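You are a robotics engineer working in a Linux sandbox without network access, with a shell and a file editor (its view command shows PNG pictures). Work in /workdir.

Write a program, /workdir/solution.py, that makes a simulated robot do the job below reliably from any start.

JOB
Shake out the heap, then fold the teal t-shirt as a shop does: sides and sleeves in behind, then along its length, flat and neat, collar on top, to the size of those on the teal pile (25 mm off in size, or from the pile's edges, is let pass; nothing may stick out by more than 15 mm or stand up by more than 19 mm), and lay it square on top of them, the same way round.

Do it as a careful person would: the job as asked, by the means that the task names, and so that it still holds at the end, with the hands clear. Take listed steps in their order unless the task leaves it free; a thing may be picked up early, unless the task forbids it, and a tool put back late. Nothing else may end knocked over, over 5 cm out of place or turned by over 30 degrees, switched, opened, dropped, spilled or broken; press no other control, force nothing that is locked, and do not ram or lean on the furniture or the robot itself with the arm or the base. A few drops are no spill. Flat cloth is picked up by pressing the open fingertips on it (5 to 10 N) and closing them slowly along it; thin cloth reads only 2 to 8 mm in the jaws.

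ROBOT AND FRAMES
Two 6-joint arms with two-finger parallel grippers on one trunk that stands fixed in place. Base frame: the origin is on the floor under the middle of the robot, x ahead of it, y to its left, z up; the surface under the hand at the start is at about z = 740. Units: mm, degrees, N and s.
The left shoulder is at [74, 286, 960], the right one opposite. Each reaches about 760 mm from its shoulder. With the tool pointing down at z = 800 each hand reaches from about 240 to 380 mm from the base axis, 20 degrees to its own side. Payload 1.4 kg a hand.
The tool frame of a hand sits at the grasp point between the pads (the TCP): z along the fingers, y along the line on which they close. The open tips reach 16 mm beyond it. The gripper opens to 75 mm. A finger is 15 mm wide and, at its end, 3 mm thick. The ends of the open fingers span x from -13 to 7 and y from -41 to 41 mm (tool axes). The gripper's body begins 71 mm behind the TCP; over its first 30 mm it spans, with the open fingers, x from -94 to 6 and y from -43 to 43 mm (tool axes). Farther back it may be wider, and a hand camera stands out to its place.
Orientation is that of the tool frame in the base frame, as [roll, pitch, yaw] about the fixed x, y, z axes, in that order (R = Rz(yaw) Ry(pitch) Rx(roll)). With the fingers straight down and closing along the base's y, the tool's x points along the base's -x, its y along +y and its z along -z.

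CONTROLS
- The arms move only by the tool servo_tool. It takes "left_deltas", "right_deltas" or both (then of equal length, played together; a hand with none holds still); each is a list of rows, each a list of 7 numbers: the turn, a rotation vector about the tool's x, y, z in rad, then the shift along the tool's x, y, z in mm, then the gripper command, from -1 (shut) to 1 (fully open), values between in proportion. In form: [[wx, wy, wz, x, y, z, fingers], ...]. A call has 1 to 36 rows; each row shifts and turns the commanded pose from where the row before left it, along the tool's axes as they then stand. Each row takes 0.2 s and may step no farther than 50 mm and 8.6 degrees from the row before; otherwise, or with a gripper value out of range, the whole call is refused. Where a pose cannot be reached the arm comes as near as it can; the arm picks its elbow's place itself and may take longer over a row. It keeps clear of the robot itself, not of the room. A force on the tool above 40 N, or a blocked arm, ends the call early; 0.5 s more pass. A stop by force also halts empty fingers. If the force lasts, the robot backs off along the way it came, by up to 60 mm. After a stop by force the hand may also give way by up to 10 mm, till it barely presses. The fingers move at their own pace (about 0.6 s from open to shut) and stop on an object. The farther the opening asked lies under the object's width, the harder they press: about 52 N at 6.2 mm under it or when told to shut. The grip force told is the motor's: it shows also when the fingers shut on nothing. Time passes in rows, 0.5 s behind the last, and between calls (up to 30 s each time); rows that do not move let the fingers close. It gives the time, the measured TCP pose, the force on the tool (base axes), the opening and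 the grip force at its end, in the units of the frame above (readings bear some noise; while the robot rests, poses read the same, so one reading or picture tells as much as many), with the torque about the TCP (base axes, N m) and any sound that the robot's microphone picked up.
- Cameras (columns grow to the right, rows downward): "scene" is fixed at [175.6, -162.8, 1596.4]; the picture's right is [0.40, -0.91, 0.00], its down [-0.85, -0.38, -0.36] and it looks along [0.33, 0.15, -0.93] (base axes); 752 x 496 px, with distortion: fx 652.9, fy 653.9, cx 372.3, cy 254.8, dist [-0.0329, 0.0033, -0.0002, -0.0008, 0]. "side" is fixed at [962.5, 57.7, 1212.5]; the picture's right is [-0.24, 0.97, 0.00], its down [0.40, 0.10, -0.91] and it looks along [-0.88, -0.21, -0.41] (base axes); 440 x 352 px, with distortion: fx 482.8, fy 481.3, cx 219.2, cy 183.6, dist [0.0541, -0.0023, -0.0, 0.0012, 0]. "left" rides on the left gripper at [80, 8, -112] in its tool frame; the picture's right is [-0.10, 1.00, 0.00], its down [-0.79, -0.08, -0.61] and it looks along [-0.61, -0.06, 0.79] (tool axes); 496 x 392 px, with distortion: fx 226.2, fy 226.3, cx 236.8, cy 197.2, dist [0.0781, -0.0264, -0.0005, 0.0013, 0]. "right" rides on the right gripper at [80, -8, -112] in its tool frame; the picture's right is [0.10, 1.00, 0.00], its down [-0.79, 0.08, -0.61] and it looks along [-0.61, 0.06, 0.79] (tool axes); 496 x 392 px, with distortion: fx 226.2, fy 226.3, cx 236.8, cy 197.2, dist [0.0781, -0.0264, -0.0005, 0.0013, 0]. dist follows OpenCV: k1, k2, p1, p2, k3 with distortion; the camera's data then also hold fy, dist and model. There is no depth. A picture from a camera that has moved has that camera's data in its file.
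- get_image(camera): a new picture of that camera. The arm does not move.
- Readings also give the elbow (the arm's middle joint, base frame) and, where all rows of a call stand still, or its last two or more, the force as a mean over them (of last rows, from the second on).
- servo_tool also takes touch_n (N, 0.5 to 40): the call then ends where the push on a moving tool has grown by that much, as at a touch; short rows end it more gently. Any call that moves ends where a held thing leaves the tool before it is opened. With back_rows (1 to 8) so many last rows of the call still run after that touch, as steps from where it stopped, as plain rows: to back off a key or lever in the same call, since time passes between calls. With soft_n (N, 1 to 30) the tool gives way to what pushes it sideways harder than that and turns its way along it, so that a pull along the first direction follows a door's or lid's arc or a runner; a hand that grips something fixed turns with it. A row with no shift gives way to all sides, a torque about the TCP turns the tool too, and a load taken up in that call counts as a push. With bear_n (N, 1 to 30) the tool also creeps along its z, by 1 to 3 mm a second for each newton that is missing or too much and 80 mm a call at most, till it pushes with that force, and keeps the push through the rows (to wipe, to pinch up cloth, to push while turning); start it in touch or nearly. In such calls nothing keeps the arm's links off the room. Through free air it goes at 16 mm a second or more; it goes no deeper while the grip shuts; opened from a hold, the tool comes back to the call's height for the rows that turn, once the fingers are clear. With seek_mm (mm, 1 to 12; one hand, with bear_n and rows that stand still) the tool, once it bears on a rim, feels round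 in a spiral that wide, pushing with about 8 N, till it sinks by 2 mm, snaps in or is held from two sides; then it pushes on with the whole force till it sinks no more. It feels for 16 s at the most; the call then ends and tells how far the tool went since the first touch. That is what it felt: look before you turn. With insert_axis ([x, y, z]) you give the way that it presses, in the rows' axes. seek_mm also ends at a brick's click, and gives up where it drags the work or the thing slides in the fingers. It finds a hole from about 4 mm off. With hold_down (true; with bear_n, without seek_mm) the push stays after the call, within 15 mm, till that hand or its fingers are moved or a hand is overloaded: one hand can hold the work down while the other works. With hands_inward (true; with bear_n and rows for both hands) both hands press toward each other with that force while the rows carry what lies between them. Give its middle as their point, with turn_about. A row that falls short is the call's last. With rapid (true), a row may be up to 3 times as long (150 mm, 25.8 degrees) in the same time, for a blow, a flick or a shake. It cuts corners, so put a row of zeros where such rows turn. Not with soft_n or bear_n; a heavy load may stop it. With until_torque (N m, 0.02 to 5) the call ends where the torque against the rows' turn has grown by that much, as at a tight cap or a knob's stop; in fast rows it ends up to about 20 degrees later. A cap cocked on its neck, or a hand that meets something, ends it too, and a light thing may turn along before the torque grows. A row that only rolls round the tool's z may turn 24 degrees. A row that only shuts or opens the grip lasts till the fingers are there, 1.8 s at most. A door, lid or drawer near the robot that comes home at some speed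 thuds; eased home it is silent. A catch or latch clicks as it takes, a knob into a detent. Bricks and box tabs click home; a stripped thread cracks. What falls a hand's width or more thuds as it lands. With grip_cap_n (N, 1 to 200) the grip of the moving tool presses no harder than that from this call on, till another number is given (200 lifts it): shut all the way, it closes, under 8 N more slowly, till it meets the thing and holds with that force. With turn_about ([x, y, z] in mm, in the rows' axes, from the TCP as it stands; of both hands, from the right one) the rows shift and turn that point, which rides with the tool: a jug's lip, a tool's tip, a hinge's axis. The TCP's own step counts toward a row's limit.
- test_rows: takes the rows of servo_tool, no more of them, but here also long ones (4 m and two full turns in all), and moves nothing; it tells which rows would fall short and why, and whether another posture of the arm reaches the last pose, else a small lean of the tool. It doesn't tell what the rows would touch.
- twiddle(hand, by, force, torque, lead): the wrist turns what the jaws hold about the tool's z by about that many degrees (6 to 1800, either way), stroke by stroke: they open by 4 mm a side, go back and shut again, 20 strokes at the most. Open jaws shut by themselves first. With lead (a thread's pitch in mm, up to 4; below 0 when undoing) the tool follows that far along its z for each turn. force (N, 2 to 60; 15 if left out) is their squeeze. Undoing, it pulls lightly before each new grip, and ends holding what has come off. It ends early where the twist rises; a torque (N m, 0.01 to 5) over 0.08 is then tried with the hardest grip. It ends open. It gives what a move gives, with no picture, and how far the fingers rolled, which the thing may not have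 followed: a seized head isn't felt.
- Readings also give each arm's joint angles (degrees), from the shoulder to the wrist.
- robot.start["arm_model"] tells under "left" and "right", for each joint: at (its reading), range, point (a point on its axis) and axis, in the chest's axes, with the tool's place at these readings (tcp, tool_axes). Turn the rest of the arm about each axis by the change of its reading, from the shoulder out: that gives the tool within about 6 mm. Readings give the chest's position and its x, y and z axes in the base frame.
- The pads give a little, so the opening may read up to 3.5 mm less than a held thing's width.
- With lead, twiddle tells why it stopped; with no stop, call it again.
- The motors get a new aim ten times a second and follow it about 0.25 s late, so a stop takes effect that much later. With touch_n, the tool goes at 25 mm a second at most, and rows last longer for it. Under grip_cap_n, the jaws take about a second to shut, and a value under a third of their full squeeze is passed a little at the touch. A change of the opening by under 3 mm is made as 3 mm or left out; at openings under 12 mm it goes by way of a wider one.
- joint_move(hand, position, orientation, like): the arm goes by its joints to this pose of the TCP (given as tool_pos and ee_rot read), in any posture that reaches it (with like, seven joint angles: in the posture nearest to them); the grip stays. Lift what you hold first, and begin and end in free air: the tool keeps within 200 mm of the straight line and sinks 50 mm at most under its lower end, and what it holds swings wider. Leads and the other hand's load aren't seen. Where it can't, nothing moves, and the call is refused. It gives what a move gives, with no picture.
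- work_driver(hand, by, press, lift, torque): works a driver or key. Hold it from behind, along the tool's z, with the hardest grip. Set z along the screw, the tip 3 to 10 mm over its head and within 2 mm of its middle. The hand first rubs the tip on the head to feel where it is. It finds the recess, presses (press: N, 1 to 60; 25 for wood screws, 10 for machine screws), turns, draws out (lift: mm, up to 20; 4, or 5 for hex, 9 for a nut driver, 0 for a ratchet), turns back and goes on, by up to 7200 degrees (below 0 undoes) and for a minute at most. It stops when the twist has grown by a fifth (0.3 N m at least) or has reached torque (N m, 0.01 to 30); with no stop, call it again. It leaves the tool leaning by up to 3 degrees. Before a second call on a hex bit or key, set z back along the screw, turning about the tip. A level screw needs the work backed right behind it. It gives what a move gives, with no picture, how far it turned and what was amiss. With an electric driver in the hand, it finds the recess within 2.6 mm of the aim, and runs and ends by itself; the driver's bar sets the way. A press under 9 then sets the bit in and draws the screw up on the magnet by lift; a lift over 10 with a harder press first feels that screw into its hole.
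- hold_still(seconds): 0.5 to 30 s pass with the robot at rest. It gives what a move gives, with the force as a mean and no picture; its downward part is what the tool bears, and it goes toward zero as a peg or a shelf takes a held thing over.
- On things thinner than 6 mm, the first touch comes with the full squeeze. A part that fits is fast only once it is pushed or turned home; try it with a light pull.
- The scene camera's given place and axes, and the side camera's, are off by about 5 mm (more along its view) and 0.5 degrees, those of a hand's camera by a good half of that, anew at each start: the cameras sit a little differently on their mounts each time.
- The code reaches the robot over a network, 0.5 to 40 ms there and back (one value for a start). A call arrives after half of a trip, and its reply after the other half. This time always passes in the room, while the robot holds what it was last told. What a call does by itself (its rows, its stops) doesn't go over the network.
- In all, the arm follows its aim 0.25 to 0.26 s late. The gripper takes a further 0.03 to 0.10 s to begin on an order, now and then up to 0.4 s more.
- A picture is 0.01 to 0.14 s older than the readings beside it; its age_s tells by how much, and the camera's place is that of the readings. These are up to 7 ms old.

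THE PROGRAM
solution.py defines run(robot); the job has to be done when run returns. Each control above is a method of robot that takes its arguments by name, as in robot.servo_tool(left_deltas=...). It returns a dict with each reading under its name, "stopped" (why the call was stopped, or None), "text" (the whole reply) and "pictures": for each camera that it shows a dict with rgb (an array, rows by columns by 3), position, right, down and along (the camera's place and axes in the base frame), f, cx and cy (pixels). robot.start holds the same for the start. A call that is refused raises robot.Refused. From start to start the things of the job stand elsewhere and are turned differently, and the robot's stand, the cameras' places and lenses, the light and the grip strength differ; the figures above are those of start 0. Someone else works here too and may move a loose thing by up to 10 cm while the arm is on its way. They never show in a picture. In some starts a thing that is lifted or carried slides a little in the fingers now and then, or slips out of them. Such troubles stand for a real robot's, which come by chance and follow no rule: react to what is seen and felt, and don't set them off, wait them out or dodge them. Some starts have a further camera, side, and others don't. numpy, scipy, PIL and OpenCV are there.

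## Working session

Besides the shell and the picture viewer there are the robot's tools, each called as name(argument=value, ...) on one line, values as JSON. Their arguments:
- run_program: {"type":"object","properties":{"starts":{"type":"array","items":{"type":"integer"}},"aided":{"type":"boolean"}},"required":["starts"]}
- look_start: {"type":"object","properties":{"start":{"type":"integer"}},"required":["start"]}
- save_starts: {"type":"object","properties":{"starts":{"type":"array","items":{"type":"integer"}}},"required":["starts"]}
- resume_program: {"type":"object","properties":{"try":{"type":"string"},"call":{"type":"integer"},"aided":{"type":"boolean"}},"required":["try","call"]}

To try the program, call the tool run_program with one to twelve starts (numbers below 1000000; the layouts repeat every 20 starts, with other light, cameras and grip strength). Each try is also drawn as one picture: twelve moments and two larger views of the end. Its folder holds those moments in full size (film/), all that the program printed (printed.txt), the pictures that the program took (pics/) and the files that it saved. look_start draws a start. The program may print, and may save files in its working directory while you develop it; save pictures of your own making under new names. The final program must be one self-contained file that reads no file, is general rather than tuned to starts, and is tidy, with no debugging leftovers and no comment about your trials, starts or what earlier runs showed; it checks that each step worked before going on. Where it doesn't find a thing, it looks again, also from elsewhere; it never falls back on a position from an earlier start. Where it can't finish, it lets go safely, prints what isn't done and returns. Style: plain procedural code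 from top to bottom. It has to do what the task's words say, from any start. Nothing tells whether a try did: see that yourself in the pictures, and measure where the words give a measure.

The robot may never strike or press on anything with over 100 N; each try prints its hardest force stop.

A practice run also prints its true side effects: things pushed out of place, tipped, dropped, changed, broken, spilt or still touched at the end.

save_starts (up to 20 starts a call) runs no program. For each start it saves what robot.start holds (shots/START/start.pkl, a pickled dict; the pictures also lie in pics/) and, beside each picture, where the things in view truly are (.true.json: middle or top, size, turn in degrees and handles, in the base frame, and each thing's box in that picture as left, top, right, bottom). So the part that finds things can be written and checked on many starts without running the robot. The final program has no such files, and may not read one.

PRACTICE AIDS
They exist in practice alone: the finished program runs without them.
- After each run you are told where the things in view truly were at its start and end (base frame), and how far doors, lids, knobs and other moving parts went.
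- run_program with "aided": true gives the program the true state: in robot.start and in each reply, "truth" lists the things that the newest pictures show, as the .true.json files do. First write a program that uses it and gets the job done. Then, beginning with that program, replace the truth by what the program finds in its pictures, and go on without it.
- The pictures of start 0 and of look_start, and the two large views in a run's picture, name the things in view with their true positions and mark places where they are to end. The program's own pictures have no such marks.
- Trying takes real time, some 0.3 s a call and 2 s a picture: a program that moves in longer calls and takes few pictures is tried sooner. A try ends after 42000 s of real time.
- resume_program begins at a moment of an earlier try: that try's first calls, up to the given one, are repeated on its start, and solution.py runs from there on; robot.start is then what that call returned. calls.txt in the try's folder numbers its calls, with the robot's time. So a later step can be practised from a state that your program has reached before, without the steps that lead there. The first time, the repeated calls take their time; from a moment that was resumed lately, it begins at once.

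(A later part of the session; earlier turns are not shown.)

```bash
cd /workdir && cat w/parts/d_shirt.py
```

```text
from c_hands import *
# ---------------------------------------------------------------- finding the shirt

# The shirt's own frame starts in the middle of its hem; x runs across it, and the collar lies towards -y.
HALF_OUTLINE = -np.array([(231, 0), (238, 395), (278, 380), (368, 492), (338, 528), (213, 607),
                          (93, 657), (78, 673), (50, 658), (20, 652)], float)
OUTLINE = np.vstack([HALF_OUTLINE, HALF_OUTLINE[::-1] * (-1, 1), HALF_OUTLINE[:1]])
FOLD = 139.0   # from the middle to a side fold
SHOULDER, NECK, COLLAR = -637.0, -652.0, -673.0   # where the shirt ends: at a side fold, in the middle, and at most


def largest_patch(field):
    labels, count = ndimage.label(ndimage.binary_opening(field > 0.5, iterations=2))
    sizes = np.bincount(labels.ravel())[1:]
    if not count or sizes.max() * CELL ** 2 < 8000:
        raise Trouble("the shirt is not in sight")
    return ndimage.binary_fill_holes(ndimage.binary_dilation(labels == 1 + sizes.argmax(), iterations=3, mask=field > 0.5))


def cloth_on_table(pictures, z=TABLE_Z + 3):
    """A map that is 1 on the shirt, 0 on the bare table and nan where neither is seen; and the shirt's cells."""
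    field = chart(pictures, "cloth", z, past_pile=True)
    shirt = largest_patch(field)
    return np.where(shirt, np.fmax(field, ndimage.binary_erosion(shirt, iterations=2)), field), shirt


def heap_on_table():
    """The cells that the shirt covers in every view, so that its height adds nothing to its outline."""
    pictures = look()
    views = [in_picture(picture, "cloth", MAP_XY, TABLE_Z + 6) for picture in pictures]
    views.append(np.where(np.abs(MAP_XY[..., 1] + 40) < 240,
                          in_picture(take_picture("scene"), "cloth", MAP_XY, TABLE_Z + 6), np.nan))
    return largest_patch(np.where(inside(MAP_XY, world["board"], BOARD_SIZE, -10), 0, np.fmin.reduce(views)))


def outermost_tip(shirt, origin):
    """The shirt's tip that is farthest from origin: where to pinch it, and the way that it points."""
    points = MAP_XY[shirt]
    tip = points[np.linalg.norm(points - origin, axis=1).argmax()]
    direction = bearing(tip - points[np.linalg.norm(points - tip, axis=1) < 60].mean(0))
    tip = points[np.linalg.norm(points - tip, axis=1) < 25].mean(0)
    return tip, direction


def piece(wanted):
    points, normals = beads(OUTLINE, 8)
    keep = wanted(*points.T)
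    return points[keep], normals[keep]


# Pieces of the outline on the side that is nearer to the robot.
HEM_PIECE = piece(lambda x, y: (x < 20) & (y > -220))
SHOULDER_PIECE = piece(lambda x, y: (x < 85) & (y < -590))
SLEEVE_PIECE = piece(lambda x, y: (x < -220) & (y < -385))
NECK_PIECE = piece(lambda x, y: y < -640)
TOP_PIECE = piece(lambda x, y: (x < 90) & (y < -300))


def fit(field, outline, pose, tolerance=5):
    """Settles a piece of the outline on the map; gives its pose and the share of it that fits."""
    pose, off = settle(field, *outline, pose)
    return pose, np.mean(np.abs(off) < tolerance)


def search(field, outline, turns, tolerance=5):
    poses = best_poses(slopes_of(field, tolerance + 1), *outline, turns)
    return max((fit(field, outline, pose, tolerance) for pose in poses[:5]), key=lambda found: found[1])


def edge_at(field, pose, start, end, reach=45):
    """How far the cloth's edge lies outside of a line in the frame of pose; outside is on the line's right."""
    points, normals = beads(np.array([start, end], float), 8)
    off = edge_offsets(lambda p: on_map(field, p), placed(points, pose), turned(normals, pose[2]), reach, 0.3)
    if np.isfinite(off).mean() < 0.3:
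        raise Trouble("an edge of the shirt is not where it should be")
    return np.nanmedian(off)


def shows_print(pictures, pose):
    chest = placed(np.mgrid[-70:71:5, -530:-420:5].reshape(2, -1).T, pose)
    share = np.mean(on_map(chart(pictures, "teal", TABLE_Z + 3), chest) < 0.4)
    print("print", share)
    return share > 0.08


# ---------------------------------------------------------------- room on the table

def on_table(points, margin):
    return inside(points, world["table"], TABLE_SIZE, margin).all()


def choose_bed():
    """Where the shirt is to lie once its sides are folded: collar to the right, on the table and in reach."""
    return np.array([480.0, max(y for y in range(100, 301, 5) if y == 100 or on_table((790, y), 0)), 0.0])


def board_places(side, turn):
    """Places on the table to which the board can be pushed from where it belongs, the nearest first."""
    for distance in range(0, 520, 10):
        for slant in sorted(np.linspace(-0.9, 0.9, 9) * SLANT, key=abs):
            pose = np.array([*placed(distance * np.array([slant, side]), world["home"]), turn])
            if on_table(placed(rectangle(*BOARD_SIZE), pose), -70):
                yield pose


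def make_room():
    """Slides the board to the right till it is clear of the bed, but still in reach."""
    def effort(pose):
        return reach("right", placed((0, -BOARD_SIZE[1] / 2), pose)).clip(570) + 0.3 * np.linalg.norm(pose - world["home"])

    def room(pose):
        return COLLAR - local(placed(rectangle(*BOARD_SIZE), pose), world["bed"])[:, 1].max()

    goal = min((pose for pose in board_places(-1, world["bed"][2]) if room(pose) > 42), key=effort)
    print("room", goal, reach("right", placed((0, -BOARD_SIZE[1] / 2), goal)))
    move_board(goal, lambda pose: room(pose) > 25)


# ---------------------------------------------------------------- from a heap to a flat shirt

def across(direction, hand, spot):
    """The heading at which the jaws shut along a direction."""
    outward = bearing(spot - shoulder(hand)[:2]) / 2
    return outward + wrap(2 * (direction + 90 - outward)) / 2


def pinch_tip(hand, shirt, origin):
    spot, direction = outermost_tip(shirt, origin)
    pinch({hand: spot}, {hand: across(direction, hand, spot)})


def raised(hand, height):
    return at_height(tip_of(hand), max(tip_of(hand)[2], TABLE_Z + height))


def hold_up(middle, length, height):
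    """Raises the cloth between the hands, level and taut; gives its length."""
    carry({hand: [raised(hand, 90), (450, middle + SIDE[hand] * length / 2, TABLE_Z + height)] for hand in HANDS},
          dict.fromkeys(HANDS, 0), 60, 0.3)
    return pull_taut()


def take_heap():
    """Takes the shirt by its outermost tip, with the right hand if that reaches it."""
    shirt = heap_on_table()
    middle = MAP_XY[shirt].mean(0)
    shirt &= np.minimum(reach("left", MAP_XY), reach("right", MAP_XY)) < 680
    shirt &= inside(MAP_XY, world["table"], TABLE_SIZE, 15) & (MAP_XY[..., 0] > 250)
    spot, _ = outermost_tip(shirt, middle)
    pinch_tip("right" if reach("right", spot) < max(650, reach("left", spot)) else "left", shirt, middle)


def hand_over():
    """The left hand trails the shirt to the right, where the right hand takes the same tip."""
    retire(["right"])
    carry({"left": [raised("left", 160), (420, 170, 1400), (420, 140, 1100), (420, -150, TABLE_Z + 50),
                    (420, -200, TABLE_Z + 15)]}, {"left": -45}, 60, 0.1)
    let_go(["left"])
    retire(["left"])
    pinch_tip("right", heap_on_table(), (420, 370))


def shake_out(middle):
    """Shakes the shirt from the right hand, and takes the trailing corner with the left; gives their distance."""
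    for z in (1440, 1180):
        retire(["left"])
        carry({"right": [raised("right", 160), (400, -10, 1300), (360, 10, 1500)]}, {"right": 45}, 60, 0.1)
        shake(["right"], (-60, -110, 0))
        carry({"right": [(380, -70, z), (410, -300, z - 15), (430, -450, z - 190)]}, {"right": -10}, 45, 0.1)
        _, shirt = cloth_on_table(peek("left", (390, -40)))
        if MAP_XY[shirt][:, 1].max() > -240:
            pinch_tip("left", shirt & (MAP_XY[..., 1] > -300), (430, -640))
            return hold_up(middle, min(gap(), 630), 550)
    raise Trouble("the shirt does not hang down from the hand")


def lay_away(middle, length, hanging, far, height):
    """Shakes the shirt between the hands and draws it away over the table, so that what hangs down lies flat."""
    shake(HANDS, (-130, 0, 0))
    lanes = {hand: middle + SIDE[hand] * (length + 16) / 2 for hand in HANDS}

    def end(choices, z):
        x = next((x for x in choices if all(awkwardness(hand, np.array([x, lanes[hand], TABLE_Z + z]), 0, 0.3) < 8
                                            for hand in HANDS)), choices[-1])
        print("lay", x, z, length)
        return {hand: [(x, lanes[hand], TABLE_Z + z)] for hand in HANDS}

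    carry(end(range(220, 450, 10), hanging), dict.fromkeys(HANDS, 0), 40, 0.3)
    devrun.snap()
    carry(end(range(far, 700, -5), height), dict.fromkeys(HANDS, 0), 40, 0.3)
    devrun.snap()


def take_one_side():
    """Regrips till the hands hold a sleeve and the hem's corner on the same side, with the front away from them."""
    middle = max(y for y in range(-200, 31, 5) if on_table((740, y + 375), 0))
    for attempt in range(10):
        if "right" not in holding:
            hand_over()
        length = shake_out(middle)
        print("diagonal", length)
        if length < 735:   # not yet a sleeve and the opposite corner
            let_go(["left" if length > 600 and attempt % 3 < 2 else "right"])
            continue
        lay_away(middle, length, 450, 740, 75)
        let_go(["right"])
        pictures = peek("right", (400, middle - 90))
        pose, share = search(cloth_on_table(pictures)[0], TOP_PIECE, range(-63, -26, 3), 14)
        print("sleeve", pose, share)
        if share > 0.55:
            pinch({"right": placed((-208, -598), pose)}, {"right": pose[2]})
            if not shows_print(pictures, pose):
                return
            let_go(["left"])
    raise Trouble("the shirt would not open")


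# ---------------------------------------------------------------- folding

def spread_out():
    """Lays the shirt out face up, by a shoulder and a corner of the hem."""
    middle = world["bed"][1] - 305
    for _ in range(3):   # while it hangs slack, a hem that lies over the held edge can slip off
        carry({hand: [raised(hand, 90), (450, middle + SIDE[hand] * 215, TABLE_Z + 620 + 50 * SIDE[hand])] for hand in HANDS},
              dict.fromkeys(HANDS, 0), 60, 0.3)
        shake(HANDS, (130, 0, -60), 1)
        length = hold_up(middle, 545, 610)
        print("side", length)
        if length > 575:
            break
    lay_away(middle, length, 585, 820, 100)
    let_go(HANDS)
    retire(HANDS)


def inspect(face_up):
    """The map of the cloth, and the shirt's pose as its hem and as its shoulder show it."""
    pictures = look()
    field, _ = cloth_on_table(pictures)
    (hem, hem_share), (top, top_share) = (search(field, outline, range(-21, 22, 3)) for outline in (HEM_PIECE, SHOULDER_PIECE))
    print("inspect", hem, hem_share, top, top_share)
    if min(hem_share, top_share) < 0.5 or shows_print(pictures, top) != face_up:
        raise Trouble("the shirt does not lie flat and the right way up")
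    return field, hem, top


def fold_first_side():
    """Lifts the shirt by the near fold line, so that this side drops behind it, and lays it over onto its face."""
    _, hem, top = inspect(True)
    pinch({"left": placed((-FOLD - 8, -14), hem), "right": placed((-FOLD - 8, SHOULDER + 18), top)},
          {"left": hem[2] + 90, "right": top[2] - 90}, 0.2)
    middle = world["bed"][1] + SHOULDER / 2
    lay_away(middle, hold_up(middle, 590, 545), 505, 810, 45)
    let_go(HANDS)
    retire(HANDS)


def fold_second_side():
    """Turns the near side and its sleeve over like a page, about a line that is parallel to the first fold."""
    field, hem, top = inspect(False)
    sleeve, share = fit(field, SLEEVE_PIECE, top, 8)
    far = [placed((FOLD + edge_at(field, frame, (FOLD, y - 60), (FOLD, y + 60), 60), y), frame)
           for frame, y in ((hem, -100), (top, -500))]
    strip = moved(np.array([*far[0], bearing(far[0] - far[1]) - 90]), (-FOLD, 100))
    print("sleeve", sleeve, share, "strip", strip, local(far[0], hem), local(far[1], top))
    if share < 0.5:
        raise Trouble("the sleeve does not lie flat")
    spots = {"left": placed((-225, -14), hem), "right": placed((-354, -492), sleeve)}
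    pinch(spots, {"left": hem[2] - 90, "right": sleeve[2] + 95}, 0.1)
    arcs = {}
    for hand, short in (("left", 2), ("right", 15)):
        x, y = local(spots[hand], strip)
        arcs[hand] = [at_height(placed((-FOLD + (x + FOLD + short * angle / 180) * unit(angle)[0], y + 4 * SIDE[hand]), strip),
                                TABLE_Z + 8 + angle / 15 - 0.75 * (x + FOLD) * unit(angle)[1]) for angle in range(30, 181, 30)]
    carry(arcs, {"left": strip[2] - 90, "right": strip[2] + 55}, 35)
    devrun.snap()
    let_go(HANDS)
    world["strip"] = strip


def draw_nearer():
    """Slides the shirt onto the bed under the fingertips."""
    spots = {"left": (45 - FOLD, -70), "right": (45 - FOLD, -560)}
    hover({hand: placed(spots[hand], world["strip"]) for hand in HANDS}, dict.fromkeys(HANDS, 0), 0.4, 3)
    carry({hand: [at_height(placed(spots[hand], world[pose]), TABLE_Z - 6) for pose in ("strip", "bed")] for hand in HANDS},
          pace=20, firmness=3)
    carry({hand: [at_height(tip_of(hand, read=True), TABLE_Z + z) for z in (10, 200)] for hand in HANDS})
    retire(HANDS)


def side_edges(field, pose, y):
    """Where the near and the far edge of the folded shirt are, around y in the frame of pose."""
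    return (-FOLD - edge_at(field, pose, (-FOLD, y + 30), (-FOLD, y - 30)),
            FOLD + edge_at(field, pose, (FOLD, y - 30), (FOLD, y + 30)))


def find_strip(field, pose, ys):
    """The pose of the folded shirt: its middle line from its sides at two places, and along that from its neck."""
    middles = [placed((np.mean(side_edges(field, pose, y)), y), pose) for y in ys]
    pose = moved(np.array([*middles[0], bearing(middles[0] - middles[1]) - 90]), (0, -ys[0]))
    return moved(pose, (0, -edge_at(field, pose, (-25, NECK), (25, NECK), 70)))


HEM_ENDS = -600.0


def fold_length():
    """Lifts the hem, which draws the shirt up to the left, and lays it over onto the shoulders."""
    field, _ = cloth_on_table(look(), TABLE_Z + 5)
    strip = find_strip(field, world["bed"], (-100, -500))
    hem = edge_at(field, strip, (120, 0), (-120, 0))
    off_middle = local(placed((0, NECK), fit(field, NECK_PIECE, strip)[0]), strip)[0]
    print("strip", strip, hem, off_middle, np.array([side_edges(field, strip, y) for y in range(-40, -600, -110)]).T)
    near, far = side_edges(field, strip, -40)
    lanes = {"left": far - 16, "right": near + 16}
    pinch({hand: placed((x, edge_at(field, strip, (x + 12, 0), (x - 12, 0)) - 14), strip) for hand, x in lanes.items()},
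          {"left": strip[2] - 40, "right": strip[2] + 55}, 0.2, lean=40)
    lanes = {hand: lanes[hand] + 3 * SIDE[hand] for hand in HANDS}
    turning = min(world["bed"][1] + 15, 285) - strip[1]

    def path(*steps):
        return {hand: [at_height(placed((lanes[hand], y), strip), TABLE_Z + z) for y, z in steps] for hand in HANDS}

    carry(path((-20, 50), (min(turning, -20), 200), (turning, 450)), {"left": strip[2] - 55, "right": strip[2] + 85}, 35, lean=72)
    devrun.snap(("side", "scene"))
    strip = moved(strip, (0, turning + 310))
    carry(path((-350, 330), (-460, 230)), {"left": strip[2] - 50, "right": strip[2] + 35}, 35, lean=45)
    carry(path((-545, 110)), {"left": strip[2] - 50, "right": strip[2] + 10}, 35, lean=20)
    devrun.snap(("side", "scene"))
    pictures = [take_picture("right")]
    devrun.keep(pictures)
    neck, share = search(chart(pictures, "cloth", TABLE_Z + 3, past_pile=True), NECK_PIECE, [strip[2]])
    print("neck", neck, share, "expected", strip)
    if share > 0.6:
        strip = moved(strip, (local(placed((0, NECK), neck), strip) - (0, NECK)).clip(-70, 70) - (off_middle, 0))
    carry(path((HEM_ENDS + 10, 28)), {"left": strip[2] - 40, "right": strip[2] + 20}, 30, lean=25)
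    devrun.snap(("side", "scene"))
    world["strip"] = strip
    let_go(HANDS)
    retire(HANDS)


# ---------------------------------------------------------------- onto the pile

STACK_HEADINGS = {"left": -60, "right": -70}


def bring_board():
    """Slides the board up to the folded shirt, where both hands can lay that on the pile."""
    def room(pose):
        return COLLAR - local(placed(rectangle(*BOARD_SIZE), pose), world["strip"])[:, 1].max()

    def in_reach(pose):
        return 385 < pose[0] and awkwardness("left", at_height(placed((135, 115), pose), PILE_Z + 15), -55, 0.3) < 7

    pictures = look()
    find_board(pictures)
    world["strip"] = find_strip(cloth_on_table(pictures, TABLE_Z + 8)[0], world["strip"], (-380, -540))
    goal = min((pose for pose in board_places(1, world["strip"][2]) if room(pose) > 45),
               key=lambda pose: np.linalg.norm((pose[:2] - (420, -150)) * (2, 1)))
    print("packet", world["strip"], "board goal", goal, in_reach(goal), in_reach(goal - (0, 20, 0)))
    move_board(goal, lambda pose: in_reach(pose) and pose[1] > goal[1] - 30)


def stack():
    """Takes the folded shirt by its open end, turns it, and lays it over onto the pile."""
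    pictures = look()
    find_board(pictures)
    field, _ = cloth_on_table(pictures, TABLE_Z + 8)
    strip = find_strip(field, world["strip"], (-380, -540))
    crease = -300 + edge_at(field, strip, (100, -300), (-100, -300))
    near, far = side_edges(field, strip, -570)
    print("packet", strip, "length", crease - COLLAR, "width", far - near)
    grip, half = -608, (far - near) / 2 - 24
    held = moved(strip, (0, grip)) - (0, 0, 90)   # x towards the collar, as in the board's frame
    pinch({hand: placed((0, SIDE[hand] * half), held) for hand in HANDS}, {"left": strip[2] + 15, "right": strip[2] + 15}, 1)
    pile = moved(world["board"], (-8, 4)) + (0, 0, 1)
    end, hanging = moved(pile, ((crease + COLLAR) / 2 - grip, 0)), crease - grip

    def path(*steps):
        return {hand: [at_height(placed((x, SIDE[hand] * (half + 4)), pose), z) for pose, x, z in steps] for hand in HANDS}

    top = PILE_Z + hanging + 40
    carry(path((held, -10, TABLE_Z + 50), (held, -150, top)), pace=35, firmness=0.3)
    devrun.snap(("side", "scene"))
    turning = [(pose, 0, top) for pose in np.linspace(moved(held, (-150, 0)), moved(end, (-hanging, 0)), 5)[1:]]
    headings = {hand: pile[2] + STACK_HEADINGS[hand] for hand in HANDS}
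    carry(path(*turning), headings, 35, 0.3)
    devrun.snap(("side", "scene"))
    carry(path((end, -hanging, top - 60), (end, -0.45 * hanging, PILE_Z + 0.6 * hanging), (end, -10, PILE_Z + 60), (end, 0, PILE_Z + 15)),
          headings, 30, 0.3)
    devrun.snap(("side", "scene"))
    let_go(HANDS)
    retire(HANDS)


def put_board_back():
    home = world["home"]
    move_board(home, lambda pose: abs(local(home[:2], pose)[1]) < 15)
```

```bash
cd /workdir && for f in w/drv_full.py w/drv_probe.py w/devrun.py w/mk.py w/ed.py w/t_fake.py w/fake.py w/probe.py w/ms.sh w/sl.sh w/lk.py; do echo "=== $f"; cat $f; done
```

```text
=== w/drv_full.py
import sys; sys.path.insert(0,'/workdir/w')
import devrun; from devrun import mark
from d_shirt import *
import d_shirt as d, traceback
def run(r):
    devrun.begin(r)
    try:
        find_bearings(); world['home']=world['board']; world['bed']=choose_bed(); print(world['bed']); mark('cal')
        for step in (make_room, take_heap, take_one_side, spread_out,fold_first_side, fold_second_side,draw_nearer, fold_length, bring_board, stack):
            step(); mark(step.__name__)
    except Exception: traceback.print_exc(file=sys.stdout)
=== w/drv_probe.py
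import sys; sys.path.insert(0,'/workdir/w')
import devrun,probe,pickle,traceback,t_fake
from d_shirt import *
import d_shirt as d
def run(r):
    devrun.begin(r); F=probe.Probe(r); devrun.setall('robot',F); devrun.snap=lambda *a:print(F.k,np.array([stance(h) for h in HANDS]).ravel().round(),end=" ")
    d.print=lambda *a:0
    for s in (20,25,22,32,38):
        t_fake.rig(F,s)
        for fs in ((make_room,take_heap,take_one_side,spread_out,fold_first_side),(fold_second_side,draw_nearer),(fold_length,),(bring_board,stack)):
            F.reset()
            try:
                for f in fs: f()
            except Trouble as e: print(e)
            print(s,f.__name__,F.bad)
=== w/devrun.py
import sys,os,pickle,time,traceback,glob
sys.path.insert(0,'/workdir/w'); sys.path.insert(0,'/workdir/w/parts')
import numpy as np, devlog, importlib
import a_motion as c
np.set_printoptions(precision=1,suppress=True,linewidth=200,legacy='1.25')
MODS=[importlib.import_module(os.path.basename(f)[:-3]) for f in sorted(glob.glob('/workdir/w/parts/?_*.py'))]
def setall(name,v):
    for m in MODS:
        if hasattr(m,name): setattr(m,name,v)
from b_see import *
KEEP=('rgb','position','right','down','along','f','fy','cx','cy','dist','camera','joints')
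R=None
def begin(r,resume=None):
    global R
    MODS[3].devrun=sys.modules[__name__]; devlog.quiet(); R=devlog.Tap(r,c); setall('robot',R); readings.update(r.start)
    os.makedirs('st',exist_ok=True); R.hook=lambda:dump(f'st/{R.n}.pkl')
    look0=MODS[1].look
    def look(*a,**k):
        P=look0(*a,**k)
        pickle.dump(([{k:p[k] for k in KEEP} for p in P],dict(world),dict(errors),dict(R.truth)),open(f'look_{R.n:03d}.pkl','wb'))
        print('LOOK',R.n); R.T(); return P
    setall('look',look)
    peek0=MODS[2].peek
    def peek(*a,**k):
        P=peek0(*a,**k)
        pickle.dump(([{k:p[k] for k in KEEP} for p in P],dict(world),dict(errors),dict(R.truth)),open(f'look_{R.n:03d}.pkl','wb'))
        print('PEEK',R.n); R.T(); return P
    setall('peek',peek)
    cal0=MODS[1].calibrate
    def calibrate(high,low):
        pickle.dump(([{k:p[k] for k in KEEP} for p in high],[{k:p[k] for k in KEEP} for p in low],dict(R.truth)),open('cal.pkl','wb')); cal0(high,low)
        b=R.truth.get('shirt board'); print('CAL',world,errors,b and world['board']-[*b['centre'][:2],b['yaw']+90])
    setall('calibrate',calibrate)
    if resume:
        S=pickle.load(open(resume,'rb')); aim.update(S['aim']); world.update(S['world']); errors.update(S['errors']); holding.update(S['holding']); R.n=S['n']; R.truth.update(S['truth']); readings.update(S['readings'])
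        return R
    for h in HANDS: aim[h]=[None,None,1.0]; adopt_measured(h)
    sweep({h:[joints_for(h,at_height(aim[h][0],max(aim[h][0][2],1000)),aim[h][1]),REST[h]] for h in HANDS},grip=-1)
    return R
def mark(tag):
    print('MARK',tag,R.n,time.strftime('%H:%M:%S')); R.T(); b=R.truth.get('shirt board')
    if b: print('    board',b['centre'],b['yaw']+90,world.get('board'))
    dump(f'st/{R.n}.pkl'); sys.stdout.flush()
def dump(f):
    pickle.dump(dict(aim=aim,world=world,errors=errors,holding=holding,n=R.n,truth=R.truth,readings={k:v for k,v in readings.items() if k not in('pictures','truth')}),open(f,'wb'))
def snap(cams=('side',)):
    for cam in cams:
        try: cv2.imwrite(f'snap_{R.n+1:03d}_{cam}.png',R.get_image(camera=cam)['pictures'][cam]['rgb'][...,::-1])
        except R.Refused: pass
def keep(P):
    pickle.dump(([{k:p[k] for k in KEEP} for p in P],dict(world),dict(errors),dict(R.truth)),open(f'look_{R.n:03d}.pkl','wb')); print('PEEK',R.n); R.T()
=== w/mk.py
"""mk.py try call 'code' : driver that resumes"""
import sys
t,n,code=sys.argv[1:4]
open('/workdir/solution.py','w').write(f'''import sys; sys.path.insert(0,'/workdir/w')
import devrun; from devrun import mark, snap
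from d_shirt import *
import d_shirt as d, traceback
def steps(*fs):
    for f in fs: f(); mark(f.__name__)
def run(r):
    R=devrun.begin(r,'/workdir/runs/{t}/st/{n}.pkl')
    try:
        {code}
    except Exception: traceback.print_exc(file=sys.stdout)
''')
=== w/ed.py
import re
def sub(f,a,b,n=1):
    s=open(f).read(); assert s.count(a)>=1,(f,a); open(f,'w').write(s.replace(a,b) if n==0 else s.replace(a,b,n))
def fn(f,name,text):
    s=open(f).read(); m=re.search(r'^def %s\(.*?(\n\n\n|\Z)'%name,s,flags=re.S|re.M); assert m,(f,name)
    open(f,'w').write(s[:m.start()]+(text.strip('\n')+('\n\n\n' if m.end()<len(s) else '\n') if text else '')+s[m.end():])
A,B,C,D=['/workdir/w/parts/'+n+'.py' for n in('a_motion','b_see','c_hands','d_shirt')]
=== w/t_fake.py
import sys; sys.path.insert(0,'/workdir/w')
import devrun,devlog,fake,pickle,time,traceback
from d_shirt import *
import d_shirt as d, c_hands as ch, a_motion as am
def rig(F,s):
    W,E=pickle.load(open(f'/workdir/w/cal_{s}.pkl','rb')); world.update(W); errors.update(E); world['home']=world['board']
    devrun.setall('take_picture',lambda c:None); devrun.setall('find_board',lambda p:None); d.look=lambda *a:0; devrun.keep=lambda *a:0; d.chart=lambda *a,**k:0; d.peek=PEEK
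    def mb(g,good): world['board']=g
    d.move_board=mb
    world['bed']=bed=choose_bed(); print('==',s,world['table'],bed)
    d.heap_on_table=lambda:np.ones(MAP_XY.shape[:2],bool); d.cloth_on_table=lambda *a:(None,np.ones(MAP_XY.shape[:2],bool))
    d.outermost_tip=lambda s,o:(np.array([380,10.]),90) if holding else (np.array([400,-190.]),-90) if o[1]==370 else (np.array([560,250.]),30)
    d.fit=lambda f,o,p,*a:(p,1); d.edge_at=lambda *a:0; d.shows_print=lambda *a:sys._getframe(1).f_locals.get('face_up',False)
    def srch(f,o,t,tol=5):
        if o is NECK_PIECE: return bed,0
        if o is TOP_PIECE: F.L=600; return np.array([*(np.array([320,tip_of('left')[1]-310])-turned((-368,-492),-47)),-47]),1
        return (world['packet'],1) if 'packet' in world else (moved(bed,(160,0)),1)
    world.pop('packet',0); d.search=srch; F.L=770
PEEK=ch.peek
if __name__=='__main__':
  devlog.quiet=lambda:None
  d.devrun=devrun; devrun.snap=lambda *a:0
  V='-v' in sys.argv
  for s in [int(a) for a in sys.argv[1:] if a!='-v']:
    holding.clear(); F=fake.Fake()
    devrun.setall('robot',devlog.Tap(F,am) if V else F); readings.update(F.start)
    for h in HANDS: aim[h]=[None,None,1.0]; adopt_measured(h)
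    rig(F,s)
    try:
        for f in (make_room,take_heap,take_one_side,spread_out,fold_first_side,fold_second_side,draw_nearer,fold_length,bring_board,stack):
            t0=time.time(); t=F.t; f(); print(' ',f.__name__,round(time.time()-t0,1),round(F.t-t))
    except Trouble: print(traceback.format_exc()[-900:])
=== w/fake.py
"""a robot that just follows, to catch errors in the code"""
import sys,pickle,os; sys.path.insert(0,'/workdir/w'); sys.path.insert(0,'/workdir/w/parts')
from a_motion import *
import a_motion as c
class Fake:
    class Refused(Exception): pass
    def __init__(s,length=640):
        s.p={h:list(pose_for(h,REST[h]))+[1.] for h in HANDS}; s.t=0; s.start=s.rd(); s.L=length
    def rd(s):
        r={'stopped':None,'text':'','time_s':round(s.t,1)}
        P={h:s.p[h][0].copy() for h in HANDS}
        if len(holding)==2:
            d=P['left']-P['right']; n=np.linalg.norm(d)
            if n>s.L: P['left']-=d/n*(n-s.L)/2; P['right']+=d/n*(n-s.L)/2
        for h in HANDS:
            r[h+'_tool_pos']=P[h]; r[h+'_ee_rot']=Rotation.from_matrix(s.p[h][1]).as_euler('xyz',degrees=True); r[h+'_grip_width']=max(2.5,37.5*(s.p[h][2]+1)); r[h+'_contact_force']=[0,0,0]
        return r
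    def servo_tool(s,rapid=False,**k):
        for h in HANDS:
            for row in k.get(h+'_deltas',[]):
                assert np.linalg.norm(row[3:6])<(150 if rapid else 50) and np.degrees(np.linalg.norm(row[:3]))<(25.8 if rapid else 8.6),row
                p,A,g=s.p[h]; s.p[h]=[p+A@row[3:6],A@Rotation.from_rotvec(row[:3]).as_matrix(),row[6]]
                q=joints_for(h,*s.p[h][:2]); assert np.linalg.norm(pose_for(h,q)[0]-s.p[h][0])<.5 and (q>JOINT_LOW-4).all() and (q<JOINT_HIGH+4).all(),(h,q)
        s.t+=.5+.2*len(k.get('left_deltas') or k.get('right_deltas')); return s.rd()
=== w/probe.py
"""a robot that only asks test_rows"""
from fake import *
import re
class Probe(Fake):
    def __init__(s,real):
        Fake.__init__(s,2000); s.real=real; s.base={h:[aim[h][0].copy(),aim[h][1].copy()] for h in HANDS}; s.bad=[]; s.reset()
    def reset(s):
        holding.clear(); s.bad=[]
        for h in HANDS: s.p[h]=s.base[h]+[1.]; aim[h]=s.base[h]+[1.]
        readings.update(s.rd()); s.k=0
    def servo_tool(s,rapid=False,**k):
        rows={}; n=len(next(iter(k.values()))); s.k+=1
        for h in HANDS:
            p,A=s.base[h]; q,B,g=s.p[h]
            rows[h+'_deltas']=([[*map(float,Rotation.from_matrix(A.T@B).as_rotvec()),*map(float,A.T@(q-p)),g]]+k.get(h+'_deltas',[[0]*6+[g]]*n))[:36]
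        t=s.real.test_rows(**rows)['text']
        f=re.findall(r'row (\d+): (?:the arm would )?([^;]*); short by ([\d.]+)',t)
        if f: s.bad.append((s.k,n,re.findall(r"short: (rows? [^(]*)",t)[:1],{x[1] for x in f},max(float(x[2]) for x in f)))
        elif 'short' in t and s.k==1 and not hasattr(s,'told'): s.told=1; print(t)
        return Fake.servo_tool(s,rapid,**k)
=== w/ms.sh
for d in /workdir/runs/$1*; do echo "== $d"; grep -v '^#\|^    T\|^LOOK\|^PEEK\|^CAL\|^    board\|^ *[~^]*$' $d/log.txt | cut -c1-200; done
=== w/sl.sh
cat /workdir/runs/$1*/log.txt | cut -c1-170 | awk '/^    T/{if($0==last)next; last=$0} {print}'
=== w/lk.py
"""lk.py cols run_start:n ... : maps of looks"""
from vl import *
args=sys.argv[1:]; S=1; box=(100,950,-600,600)
if args[0].startswith('-s'): S=int(args.pop(0)[2:])
if args[0].startswith('-b'): box=eval(args.pop(0)[2:])
cols=int(args.pop(0)); ims=[]
for a in args:
    r,ns=a.split(':'); r,s=r.split('_'); d=glob.glob(f'/workdir/runs/{int(r):03d}_start{s}')[0]
    fs=[f'{d}/look_{int(n):03d}.pkl' for n in ns.split(',')] if ns[0]!='>' else [f for f in sorted(glob.glob(d+'/look_*')) if int(f[-7:-4])>int(ns[1:])]
    for f in fs:
        P,t=load(f); m=colour(P,745,S,1.3); truthdots(m,t,S); m=crop(m,*box,S).copy(); cv2.putText(m,f'{r}_{s}:{f[-7:-4]}',(4,14),0,.5,(255,255,0)); ims.append(m)
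save('o.png',[ims[i:i+cols] for i in range(0,len(ims),cols)])
```

```bash
cd /workdir && ls runs | tail -20 && nproc && cat w/devlog.py && sh w/ms.sh 037 | tail -80
```

```text
023_start32
024_start27
024_start32
025_start25
025_start32
026_start25
027_start25
028_start25
029_start25
030_start25
031_start25
032_start25
033_start25
034_start25
035_start25
036_start25
036_start32
037_start25
037_start32
038_start25
2
import time,sys,os,numpy as np,json
class Tap:
    """logs every call of the robot"""
    def __init__(s,robot,core):
        s.r=robot; s.core=core; s.start=robot.start; s.Refused=robot.Refused; s.n=0; s.truth={}; s.note(robot.start); s.picn=0; s.hook=None
    def note(s,r):
        for t in r.get('truth',[]) or []:
            k=t['name']
            if k.startswith('folded'): k='pile' if t['centre'][2]>768 else 'pile2'
            s.truth[k]=t
    def T(s):
        t=s.truth.get('teal t-shirt')
        if t: print('    T',[[int(v) for v in c] for c in t['own_corners']],'neck',[int(v) for v in t['neck']],'open',t['lies_open'],'top',t['top_z'])
    def __getattr__(s,name):
        f=getattr(s.r,name)
        def call(**k):
            t0=time.time(); r=f(**k); s.note(r)
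            if name!='test_rows': s.n+=1
            if 'time_s' in r and name not in('get_image','test_rows'):
                n=len(k.get('left_deltas') or k.get('right_deltas') or [])
                o=f"#{s.n} {time.time()-t0:.0f}r {r['time_s']}s {n}{'R' if k.get('rapid') else ''} {r['stopped'] or ''}"
                for h in ('left','right'):
                    if h+'_deltas' in k or name!='servo_tool':
                        p=np.array(r[h+'_tool_pos']); g=lambda v:','.join('%.0f'%x for x in v)
                        o+=f" |{h[0]} {g(p)} e{g(p-s.core.aim[h][0])} F{g(r[h+'_contact_force'])} w{r[h+'_grip_width']}"
                for l in r['text'].split('\n'):
                    if 'out of reach' in l or 'sound' in l or 'heard' in l: o+='\n   !! '+l[:250]
                print(o)
                if s.core.holding and n>1: s.T()
                sys.stdout.flush()
                if s.hook: s.hook()
            return r
        return call
def startno(): return int(os.getcwd().split('start')[-1].split('_')[0])
def quiet(): sys.stdout=open('log.txt','w')
== /workdir/runs/037_start25
[480. 265.   0.]
MARK cal 22 00:58:58
room [ 344.8 -612.     0. ] 552.1354288978899
MARK make_room 34 00:59:31
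MARK take_heap 46 01:00:16
diagonal 743.1400209793649
lay 260 450 743.1400209793649
lay 740 75 743.1400209793649
sleeve [865.4 128.4 -43.8] 0.9603960396039604
print 0.0
MARK take_one_side 80 01:07:12
lay 290 585 591.8561953527835
lay 820 100 591.8561953527835
MARK spread_out 91 01:09:19
inspect [684.2 244.6  -1. ] 1.0 [666.3 241.5   3.1] 1.0
print 0.2711598746081505
lay 280 505 618.81864338662
lay 770 45 618.81864338662
MARK fold_first_side 113 01:12:38
inspect [665.6 238.2  -3.6] 0.9152542372881356 [642.2 244.9   2.6] 1.0
print 0.0
sleeve [627.7 253.7   3.9] 0.75 first fold too wide by [9.0, -2.0]
MARK fold_second_side 131 01:14:25
Traceback (most recent call last):
  File "solution.py", line 10, in run
    step(); mark(step.__name__)
  File "/workdir/w/parts/d_shirt.py", line 287, in fold_length
    print("strip", strip, np.array([side_edges(field, strip, y) for y in range(-40, -600, -110)]).T,
  File "/workdir/w/parts/d_shirt.py", line 279, in side_edges
    FOLD + edge_at(field, pose, (FOLD, y - 30), (FOLD, y + 30)))
  File "/workdir/w/parts/d_shirt.py", line 74, in edge_at
    raise Trouble("an edge of the shirt is not where it should be")
a_motion.Trouble: an edge of the shirt is not where it should be
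== /workdir/runs/037_start32
[480. 300.   0.]
MARK cal 22 00:58:59
room [ 568.2 -582.3    0. ] 674.3745262924219
MARK make_room 34 00:59:32
MARK take_heap 46 01:00:24
diagonal 737.5332194569413
lay 240 450 737.5332194569413
lay 740 75 737.5332194569413
sleeve [975.5 278.6 -47.9] 0.9900990099009901
print 0.0
MARK take_one_side 79 01:07:59
lay 280 585 553.5834918446895
lay 815 100 553.5834918446895
MARK spread_out 90 01:10:36
inspect [868.1  88.9 -35.1] 0.3559322033898305 [764.6 307.   -3.4] 0.9111111111111111
Traceback (most recent call last):
  File "solution.py", line 10, in run
    step(); mark(step.__name__)
  File "/workdir/w/parts/d_shirt.py", line 240, in fold_first_side
    _, hem, top = inspect(True)
  File "/workdir/w/parts/d_shirt.py", line 234, in inspect
    raise Trouble("the shirt does not lie flat and the right way up")
a_motion.Trouble: the shirt does not lie flat and the right way up
```

```bash
cd /workdir && ls runs/037_start25 runs/037_start25/film && python3 w/lk.py 3 '37_25:>80' && cat start0/pics/000_scene.true.json 2>/dev/null | head -100; ls start0/pics shots | head -40
```

```text
runs/037_start25:
cal.pkl
calls.txt
film
film.png
log.txt
look_009.pkl
look_034.pkl
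look_041.pkl
look_054.pkl
look_076.pkl
look_098.pkl
look_120.pkl
look_138.pkl
pics
printed.txt
snap_068_side.png
snap_070_side.png
snap_086_side.png
snap_088_side.png
snap_108_side.png
snap_110_side.png
snap_126_side.png
snap_128_side.png
solution.py
st

runs/037_start25/film:
00_0s.png
01_13s.png
02_29s.png
03_50s.png
04_57s.png
05_75s.png
06_86s.png
07_106s.png
08_123s.png
09_147s.png
10_164s.png
11_188s.png
shots:
0
1
10
11
12
13
14
15
16
17
18
19
2
3
4
5
6
7
8
9

start0/pics:
000_left.json
000_left.png
000_right.json
000_right.png
000_scene.json
000_scene.png
000_side.json
000_side.png
```

View /workdir/w/o.png

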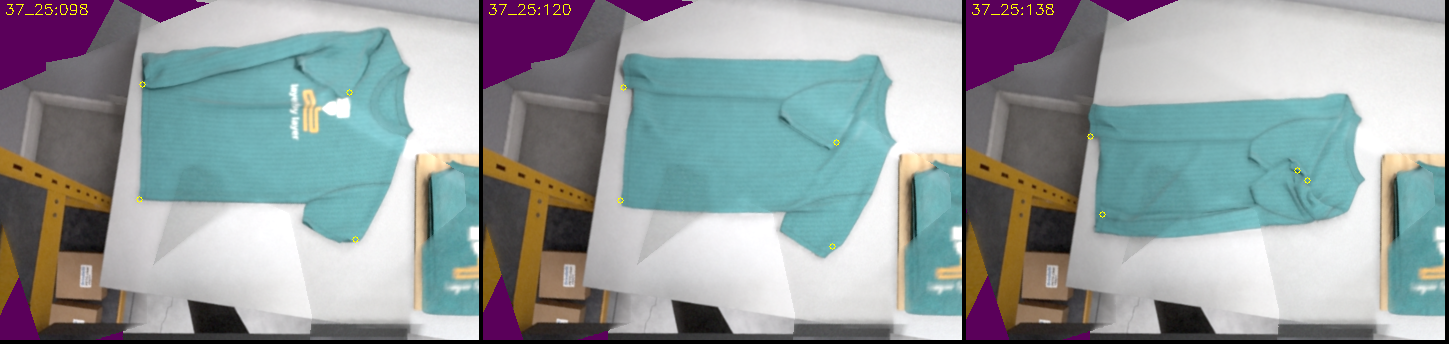

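View /workdir/start0/pics/000_scene.png

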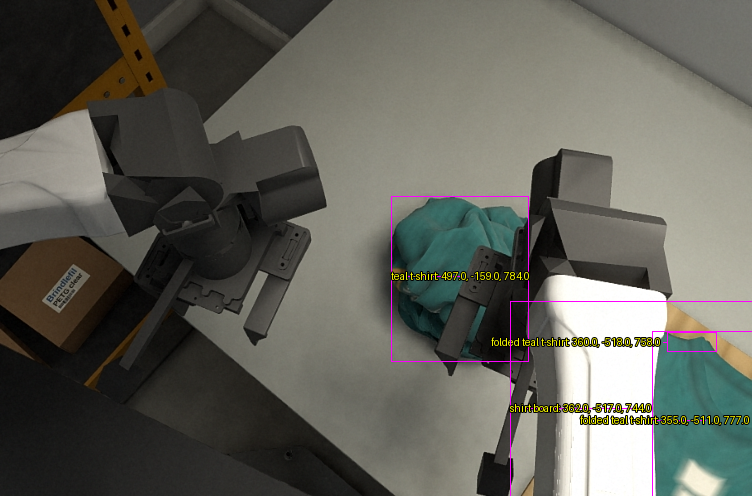

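```bash
cd /workdir && python3 w/mk.py 037_start25 113 "steps(fold_second_side); retire(HANDS); d.look(); snap(); steps(draw_nearer); d.look(); snap()"
```

```text
(no output)
```

resume_program(try="037_start25", call=113, aided=true)

```text
start 25: the program ran to its end; ended at 206 s after 37 calls; force stops 0; side effects: shirt board was pushed out of place; picture: runs/039_start25/film.png
truly, at the start (base frame, mm): teal t-shirt middle [487.0, -131.0, 784.0], its own corners (two of the hem, then the upper outer ends) [[493.0, -37.0, 744.0], [504.0, -144.0, 742.0], [375.0, -33.0, 752.0], [557.0, -72.0, 741.0]], the middle of its top edge [440.0, -235.0, 745.0], 12% lying open
truly, at the end (base frame, mm): teal t-shirt middle [518.0, -76.0, 747.0], its own corners (two of the hem, then the upper outer ends) [[457.0, 270.0, 749.0], [584.0, 284.0, 748.0], [448.0, -255.0, 745.0], [569.0, -216.0, 765.0]], the middle of its top edge [518.0, -377.0, 742.0], 53% lying open; smoked cupboard door middle [-28.0, 478.0, 1228.0], turned to 0.0 degrees (shut 0.0, open 110.0); folded teal t-shirt middle [365.0, -594.0, 777.0], turned -89.0 degrees
truly, parts that move: smoked cupboard door turns from 0 (shut) to 110 (open) degrees: 0 at the start, 0 to 0 on the way, 0 at the end
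```

```bash
cd /workdir && sh w/sl.sh 039 && python3 w/lk.py -s2 -b250,900,-480,380 2 '39_25:>125'
```

```text
#114 2r 158.5s 9R  |l 471,166,1036 e0,-3,3 F-3,-0,-1 w0.0 |r 351,-114,1103 e-0,1,3 F0,0,1 w0.0
#117 3r 162.2s 15R  |l 370,88,1203 e0,-2,-2 F0,0,-1 w0.0 |r 444,-521,1092 e-1,-1,5 F-3,1,-1 w0.0
#120 2r 164.4s 8R  |l 336,260,1113 e2,-1,1 F3,-1,3 w0.0 |r 337,-302,1114 e0,-2,3 F1,-0,2 w0.0
LOOK 120
    T [[449, 255, 742], [733, 248, 742], [595, -285, 747], [335, -274, 741]] neck [671, -404, 742] open 0.74 top 783.0
inspect [665.9 238.8  -3.6] 0.9152542372881356 [645.2 244.4   2.3] 1.0
print 0.0
sleeve [629.7 253.2   3.7] 0.8181818181818182 strip [670.  231.9  -0.9] [ 148. -100.] [ 136. -500.]
#121 2r 167.1s 8R  |l 446,230,838 e5,-1,9 F1,1,2 w41.6 |r 316,-263,828 e6,-2,6 F1,-0,2 w40.9
#122 2r 168.1s 2  |l 446,229,785 e5,-2,8 F0,1,0 w41.6 |r 313,-263,775 e3,-2,5 F0,-1,1 w40.9
#123 8r 169.2s 3  |l 448,230,762 e10,-2,17 F-2,-0,6 w41.6 |r 316,-263,755 e9,-4,18 F-4,0,17 w40.7
#124 12r 170.3s 1  |l 458,230,764 e20,-3,19 F1,0,7 w2.3 |r 331,-260,756 e24,-2,18 F-0,1,11 w1.9
#125 43r 175.3s 20R  |l 623,232,790 e3,-0,9 F-6,2,1 w2.3 |r 716,-277,770 e0,1,8 F0,1,-0 w1.7
    T [[601, 230, 763], [730, 251, 747], [594, -284, 745], [717, -264, 761]] neck [668, -406, 742] open 0.51 top 801.0
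#127 9r 176.5s 1  |l 622,232,789 e2,0,9 F-4,-0,-1 w44.6 |r 718,-278,771 e2,-0,8 F1,-0,0 w45.2
#128 10r 178.4s 5  |l 614,226,958 e1,-1,-5 F5,-2,1 w44.6 |r 718,-276,930 e2,2,-10 F2,0,-1 w45.2
MARK fold_second_side 128 01:36:54
    T [[608, 234, 750], [730, 251, 747], [594, -284, 745], [722, -249, 765]] neck [668, -406, 742] open 0.51 top 783.0
    board [373.0, -598.0, 744.0] -1.0 [ 369.4 -599.4   -0.8]
#129 2r 181.0s 10R  |l 335,259,1112 e0,-3,0 F1,-0,2 w44.6 |r 343,-298,1115 e6,2,4 F2,-0,2 w45.2
#130 2r 183.3s 9R  |l 470,166,1038 e-1,-3,4 F-1,-1,-1 w0.0 |r 351,-112,1104 e-0,3,5 F-1,0,-0 w0.0
#133 3r 187.0s 15R  |l 369,90,1204 e-1,-0,-1 F1,-1,2 w0.0 |r 443,-520,1091 e-1,0,4 F4,-0,2 w0.0
#136 2r 189.4s 8R  |l 336,260,1113 e2,-2,2 F-1,-1,-1 w0.0 |r 337,-300,1112 e0,0,1 F1,0,2 w0.0
LOOK 136
#138 1r 191.2s 6R  |l 572,149,847 e1,-8,16 F3,-1,1 w52.4 |r 567,-325,831 e4,2,12 F4,-0,1 w52.6
#139 2r 192.2s 2  |l 574,151,791 e4,-7,12 F-3,0,1 w52.4 |r 566,-326,778 e3,1,11 F3,-0,0 w52.6
#140 29r 195.2s 12  |l 411,180,768 e27,-7,15 F4,-2,5 w52.4 |r 414,-296,758 e31,-0,13 F3,0,6 w52.6
#141 10r 196.9s 6  |l 412,179,951 e-1,-0,-7 F-0,-0,-2 w52.4 |r 417,-296,946 e-0,-0,-5 F0,-1,-2 w52.6
#142 2r 198.1s 3R  |l 333,262,1111 e-1,1,0 F3,-1,2 w52.4 |r 339,-298,1112 e2,2,1 F0,1,-0 w52.6
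MARK draw_nearer 142 01:37:50
    T [[457, 270, 749], [584, 284, 748], [448, -255, 745], [569, -216, 765]] neck [518, -377, 742] open 0.53 top 784.0
    board [373.0, -598.0, 744.0] -1.0 [ 369.4 -599.4   -0.8]
#143 2r 200.4s 9R  |l 470,168,1040 e-1,-1,6 F-3,-1,-1 w0.0 |r 353,-113,1104 e2,2,4 F-0,-0,-0 w0.0
#146 3r 204.1s 15R  |l 370,89,1204 e0,-1,-1 F2,-3,3 w0.0 |r 445,-519,1092 e1,1,4 F1,1,-0 w0.0
#149 2r 206.4s 8R  |l 334,259,1113 e-0,-3,2 F2,0,3 w0.0 |r 338,-301,1111 e1,-1,-0 F-0,-1,2 w0.0
LOOK 149
```

View /workdir/w/o.png

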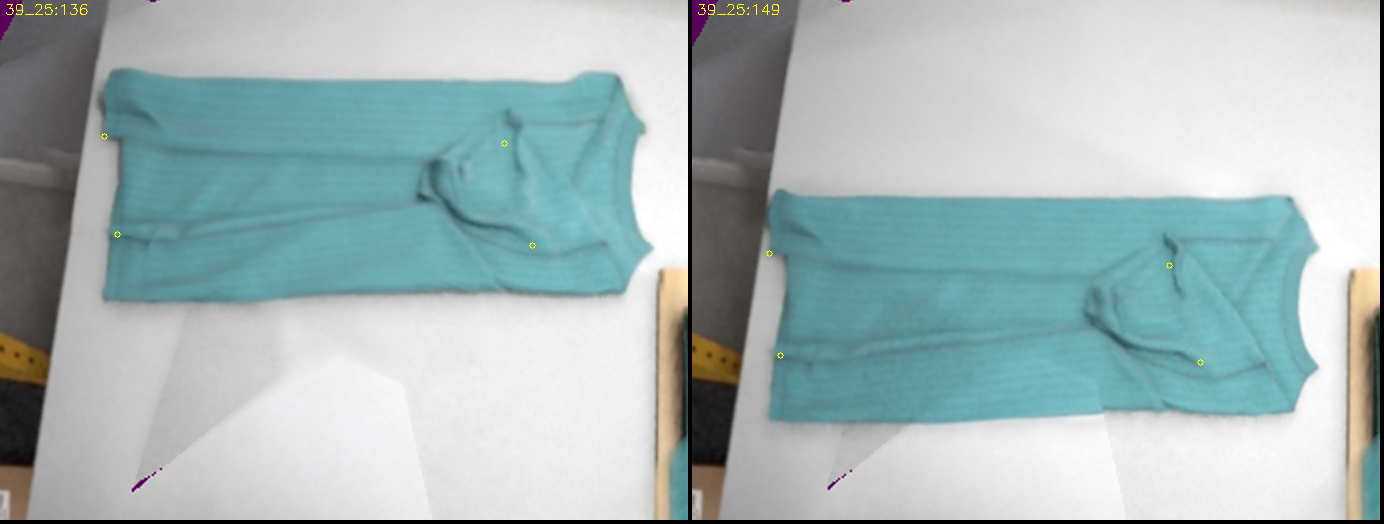

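```bash
cd /workdir && ls runs/039_start25/*.png && cat w/t3.py && python3 -c "
import cv2,numpy as np
ims=[cv2.resize(cv2.imread('runs/039_start25/'+f),None,fx=2,fy=2,interpolation=cv2.INTER_CUBIC) for f in ('snap_137_side.png','snap_150_side.png')]
cv2.imwrite('w/o.png',np.hstack(ims))"
```

```text
runs/039_start25/film.png
runs/039_start25/snap_126_side.png
runs/039_start25/snap_137_side.png
runs/039_start25/snap_150_side.png
import sys,glob,cv2; from u import tile
fs=sum([sorted(glob.glob(a)) for a in sys.argv[2:]],[]); print(fs)
cv2.imwrite('/workdir/w/o.png',tile([cv2.imread(f) for f in fs],int(sys.argv[1])))
```

View /workdir/w/o.png

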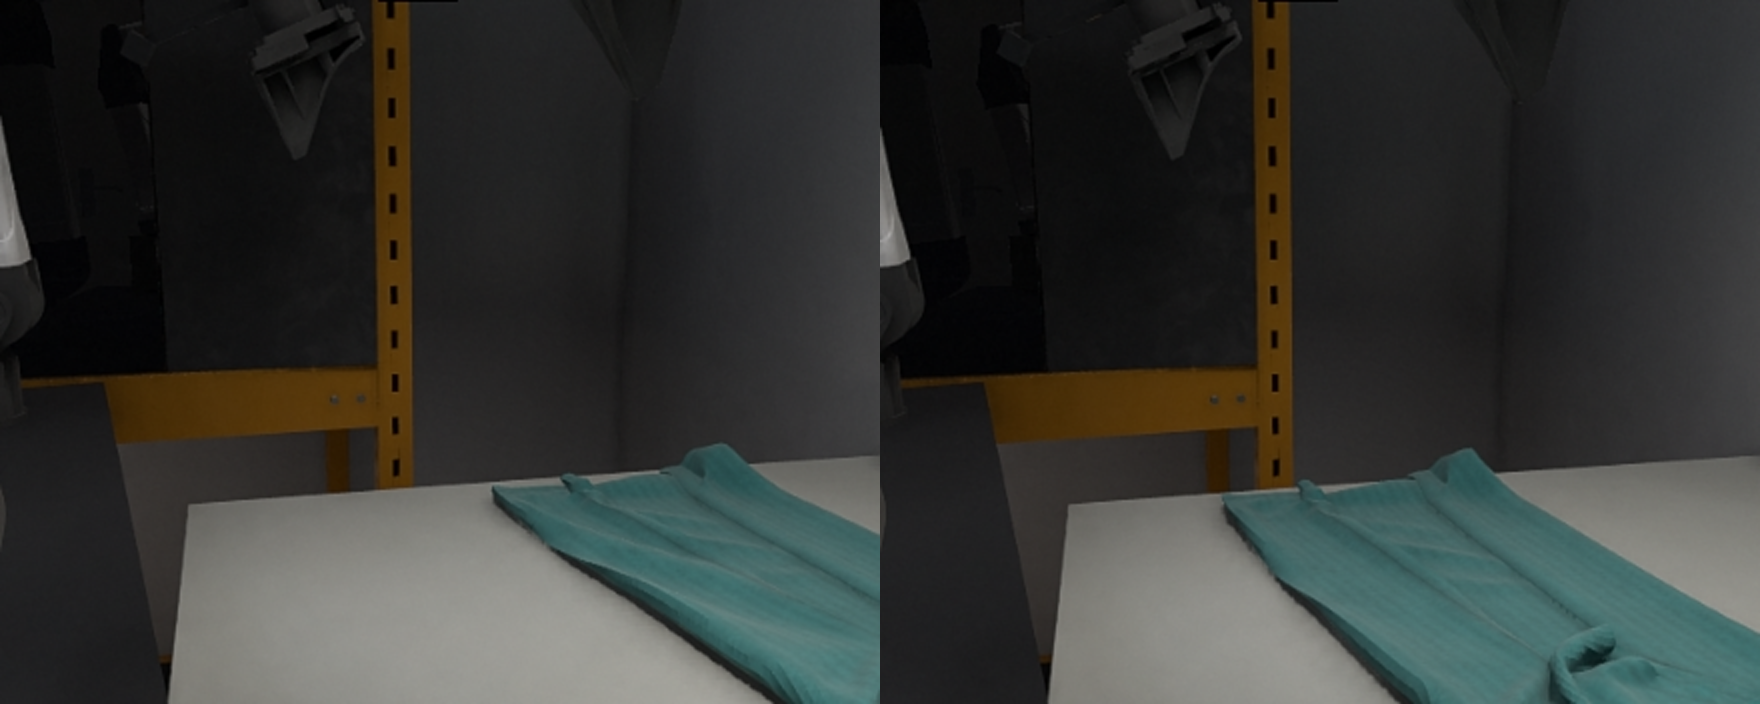

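```bash
cd /workdir && head -3 runs/039_start25/calls.txt | cut -c1-200; tail -12 runs/039_start25/calls.txt | cut -c1-200; python3 w/mk.py 039_start25 142 "steps(fold_length); d.look(); snap()"
```

```text
1 1.6 s servo_tool
2 1.6 s get_image
3 4.0 s servo_tool
139 192.2 s servo_tool
140 195.2 s servo_tool
141 196.9 s servo_tool
142 198.1 s servo_tool
143 200.4 s servo_tool
144 200.5 s get_image
145 200.5 s get_image
146 204.1 s servo_tool
147 204.1 s get_image
148 204.2 s get_image
149 206.4 s servo_tool
150 206.5 s get_image
```

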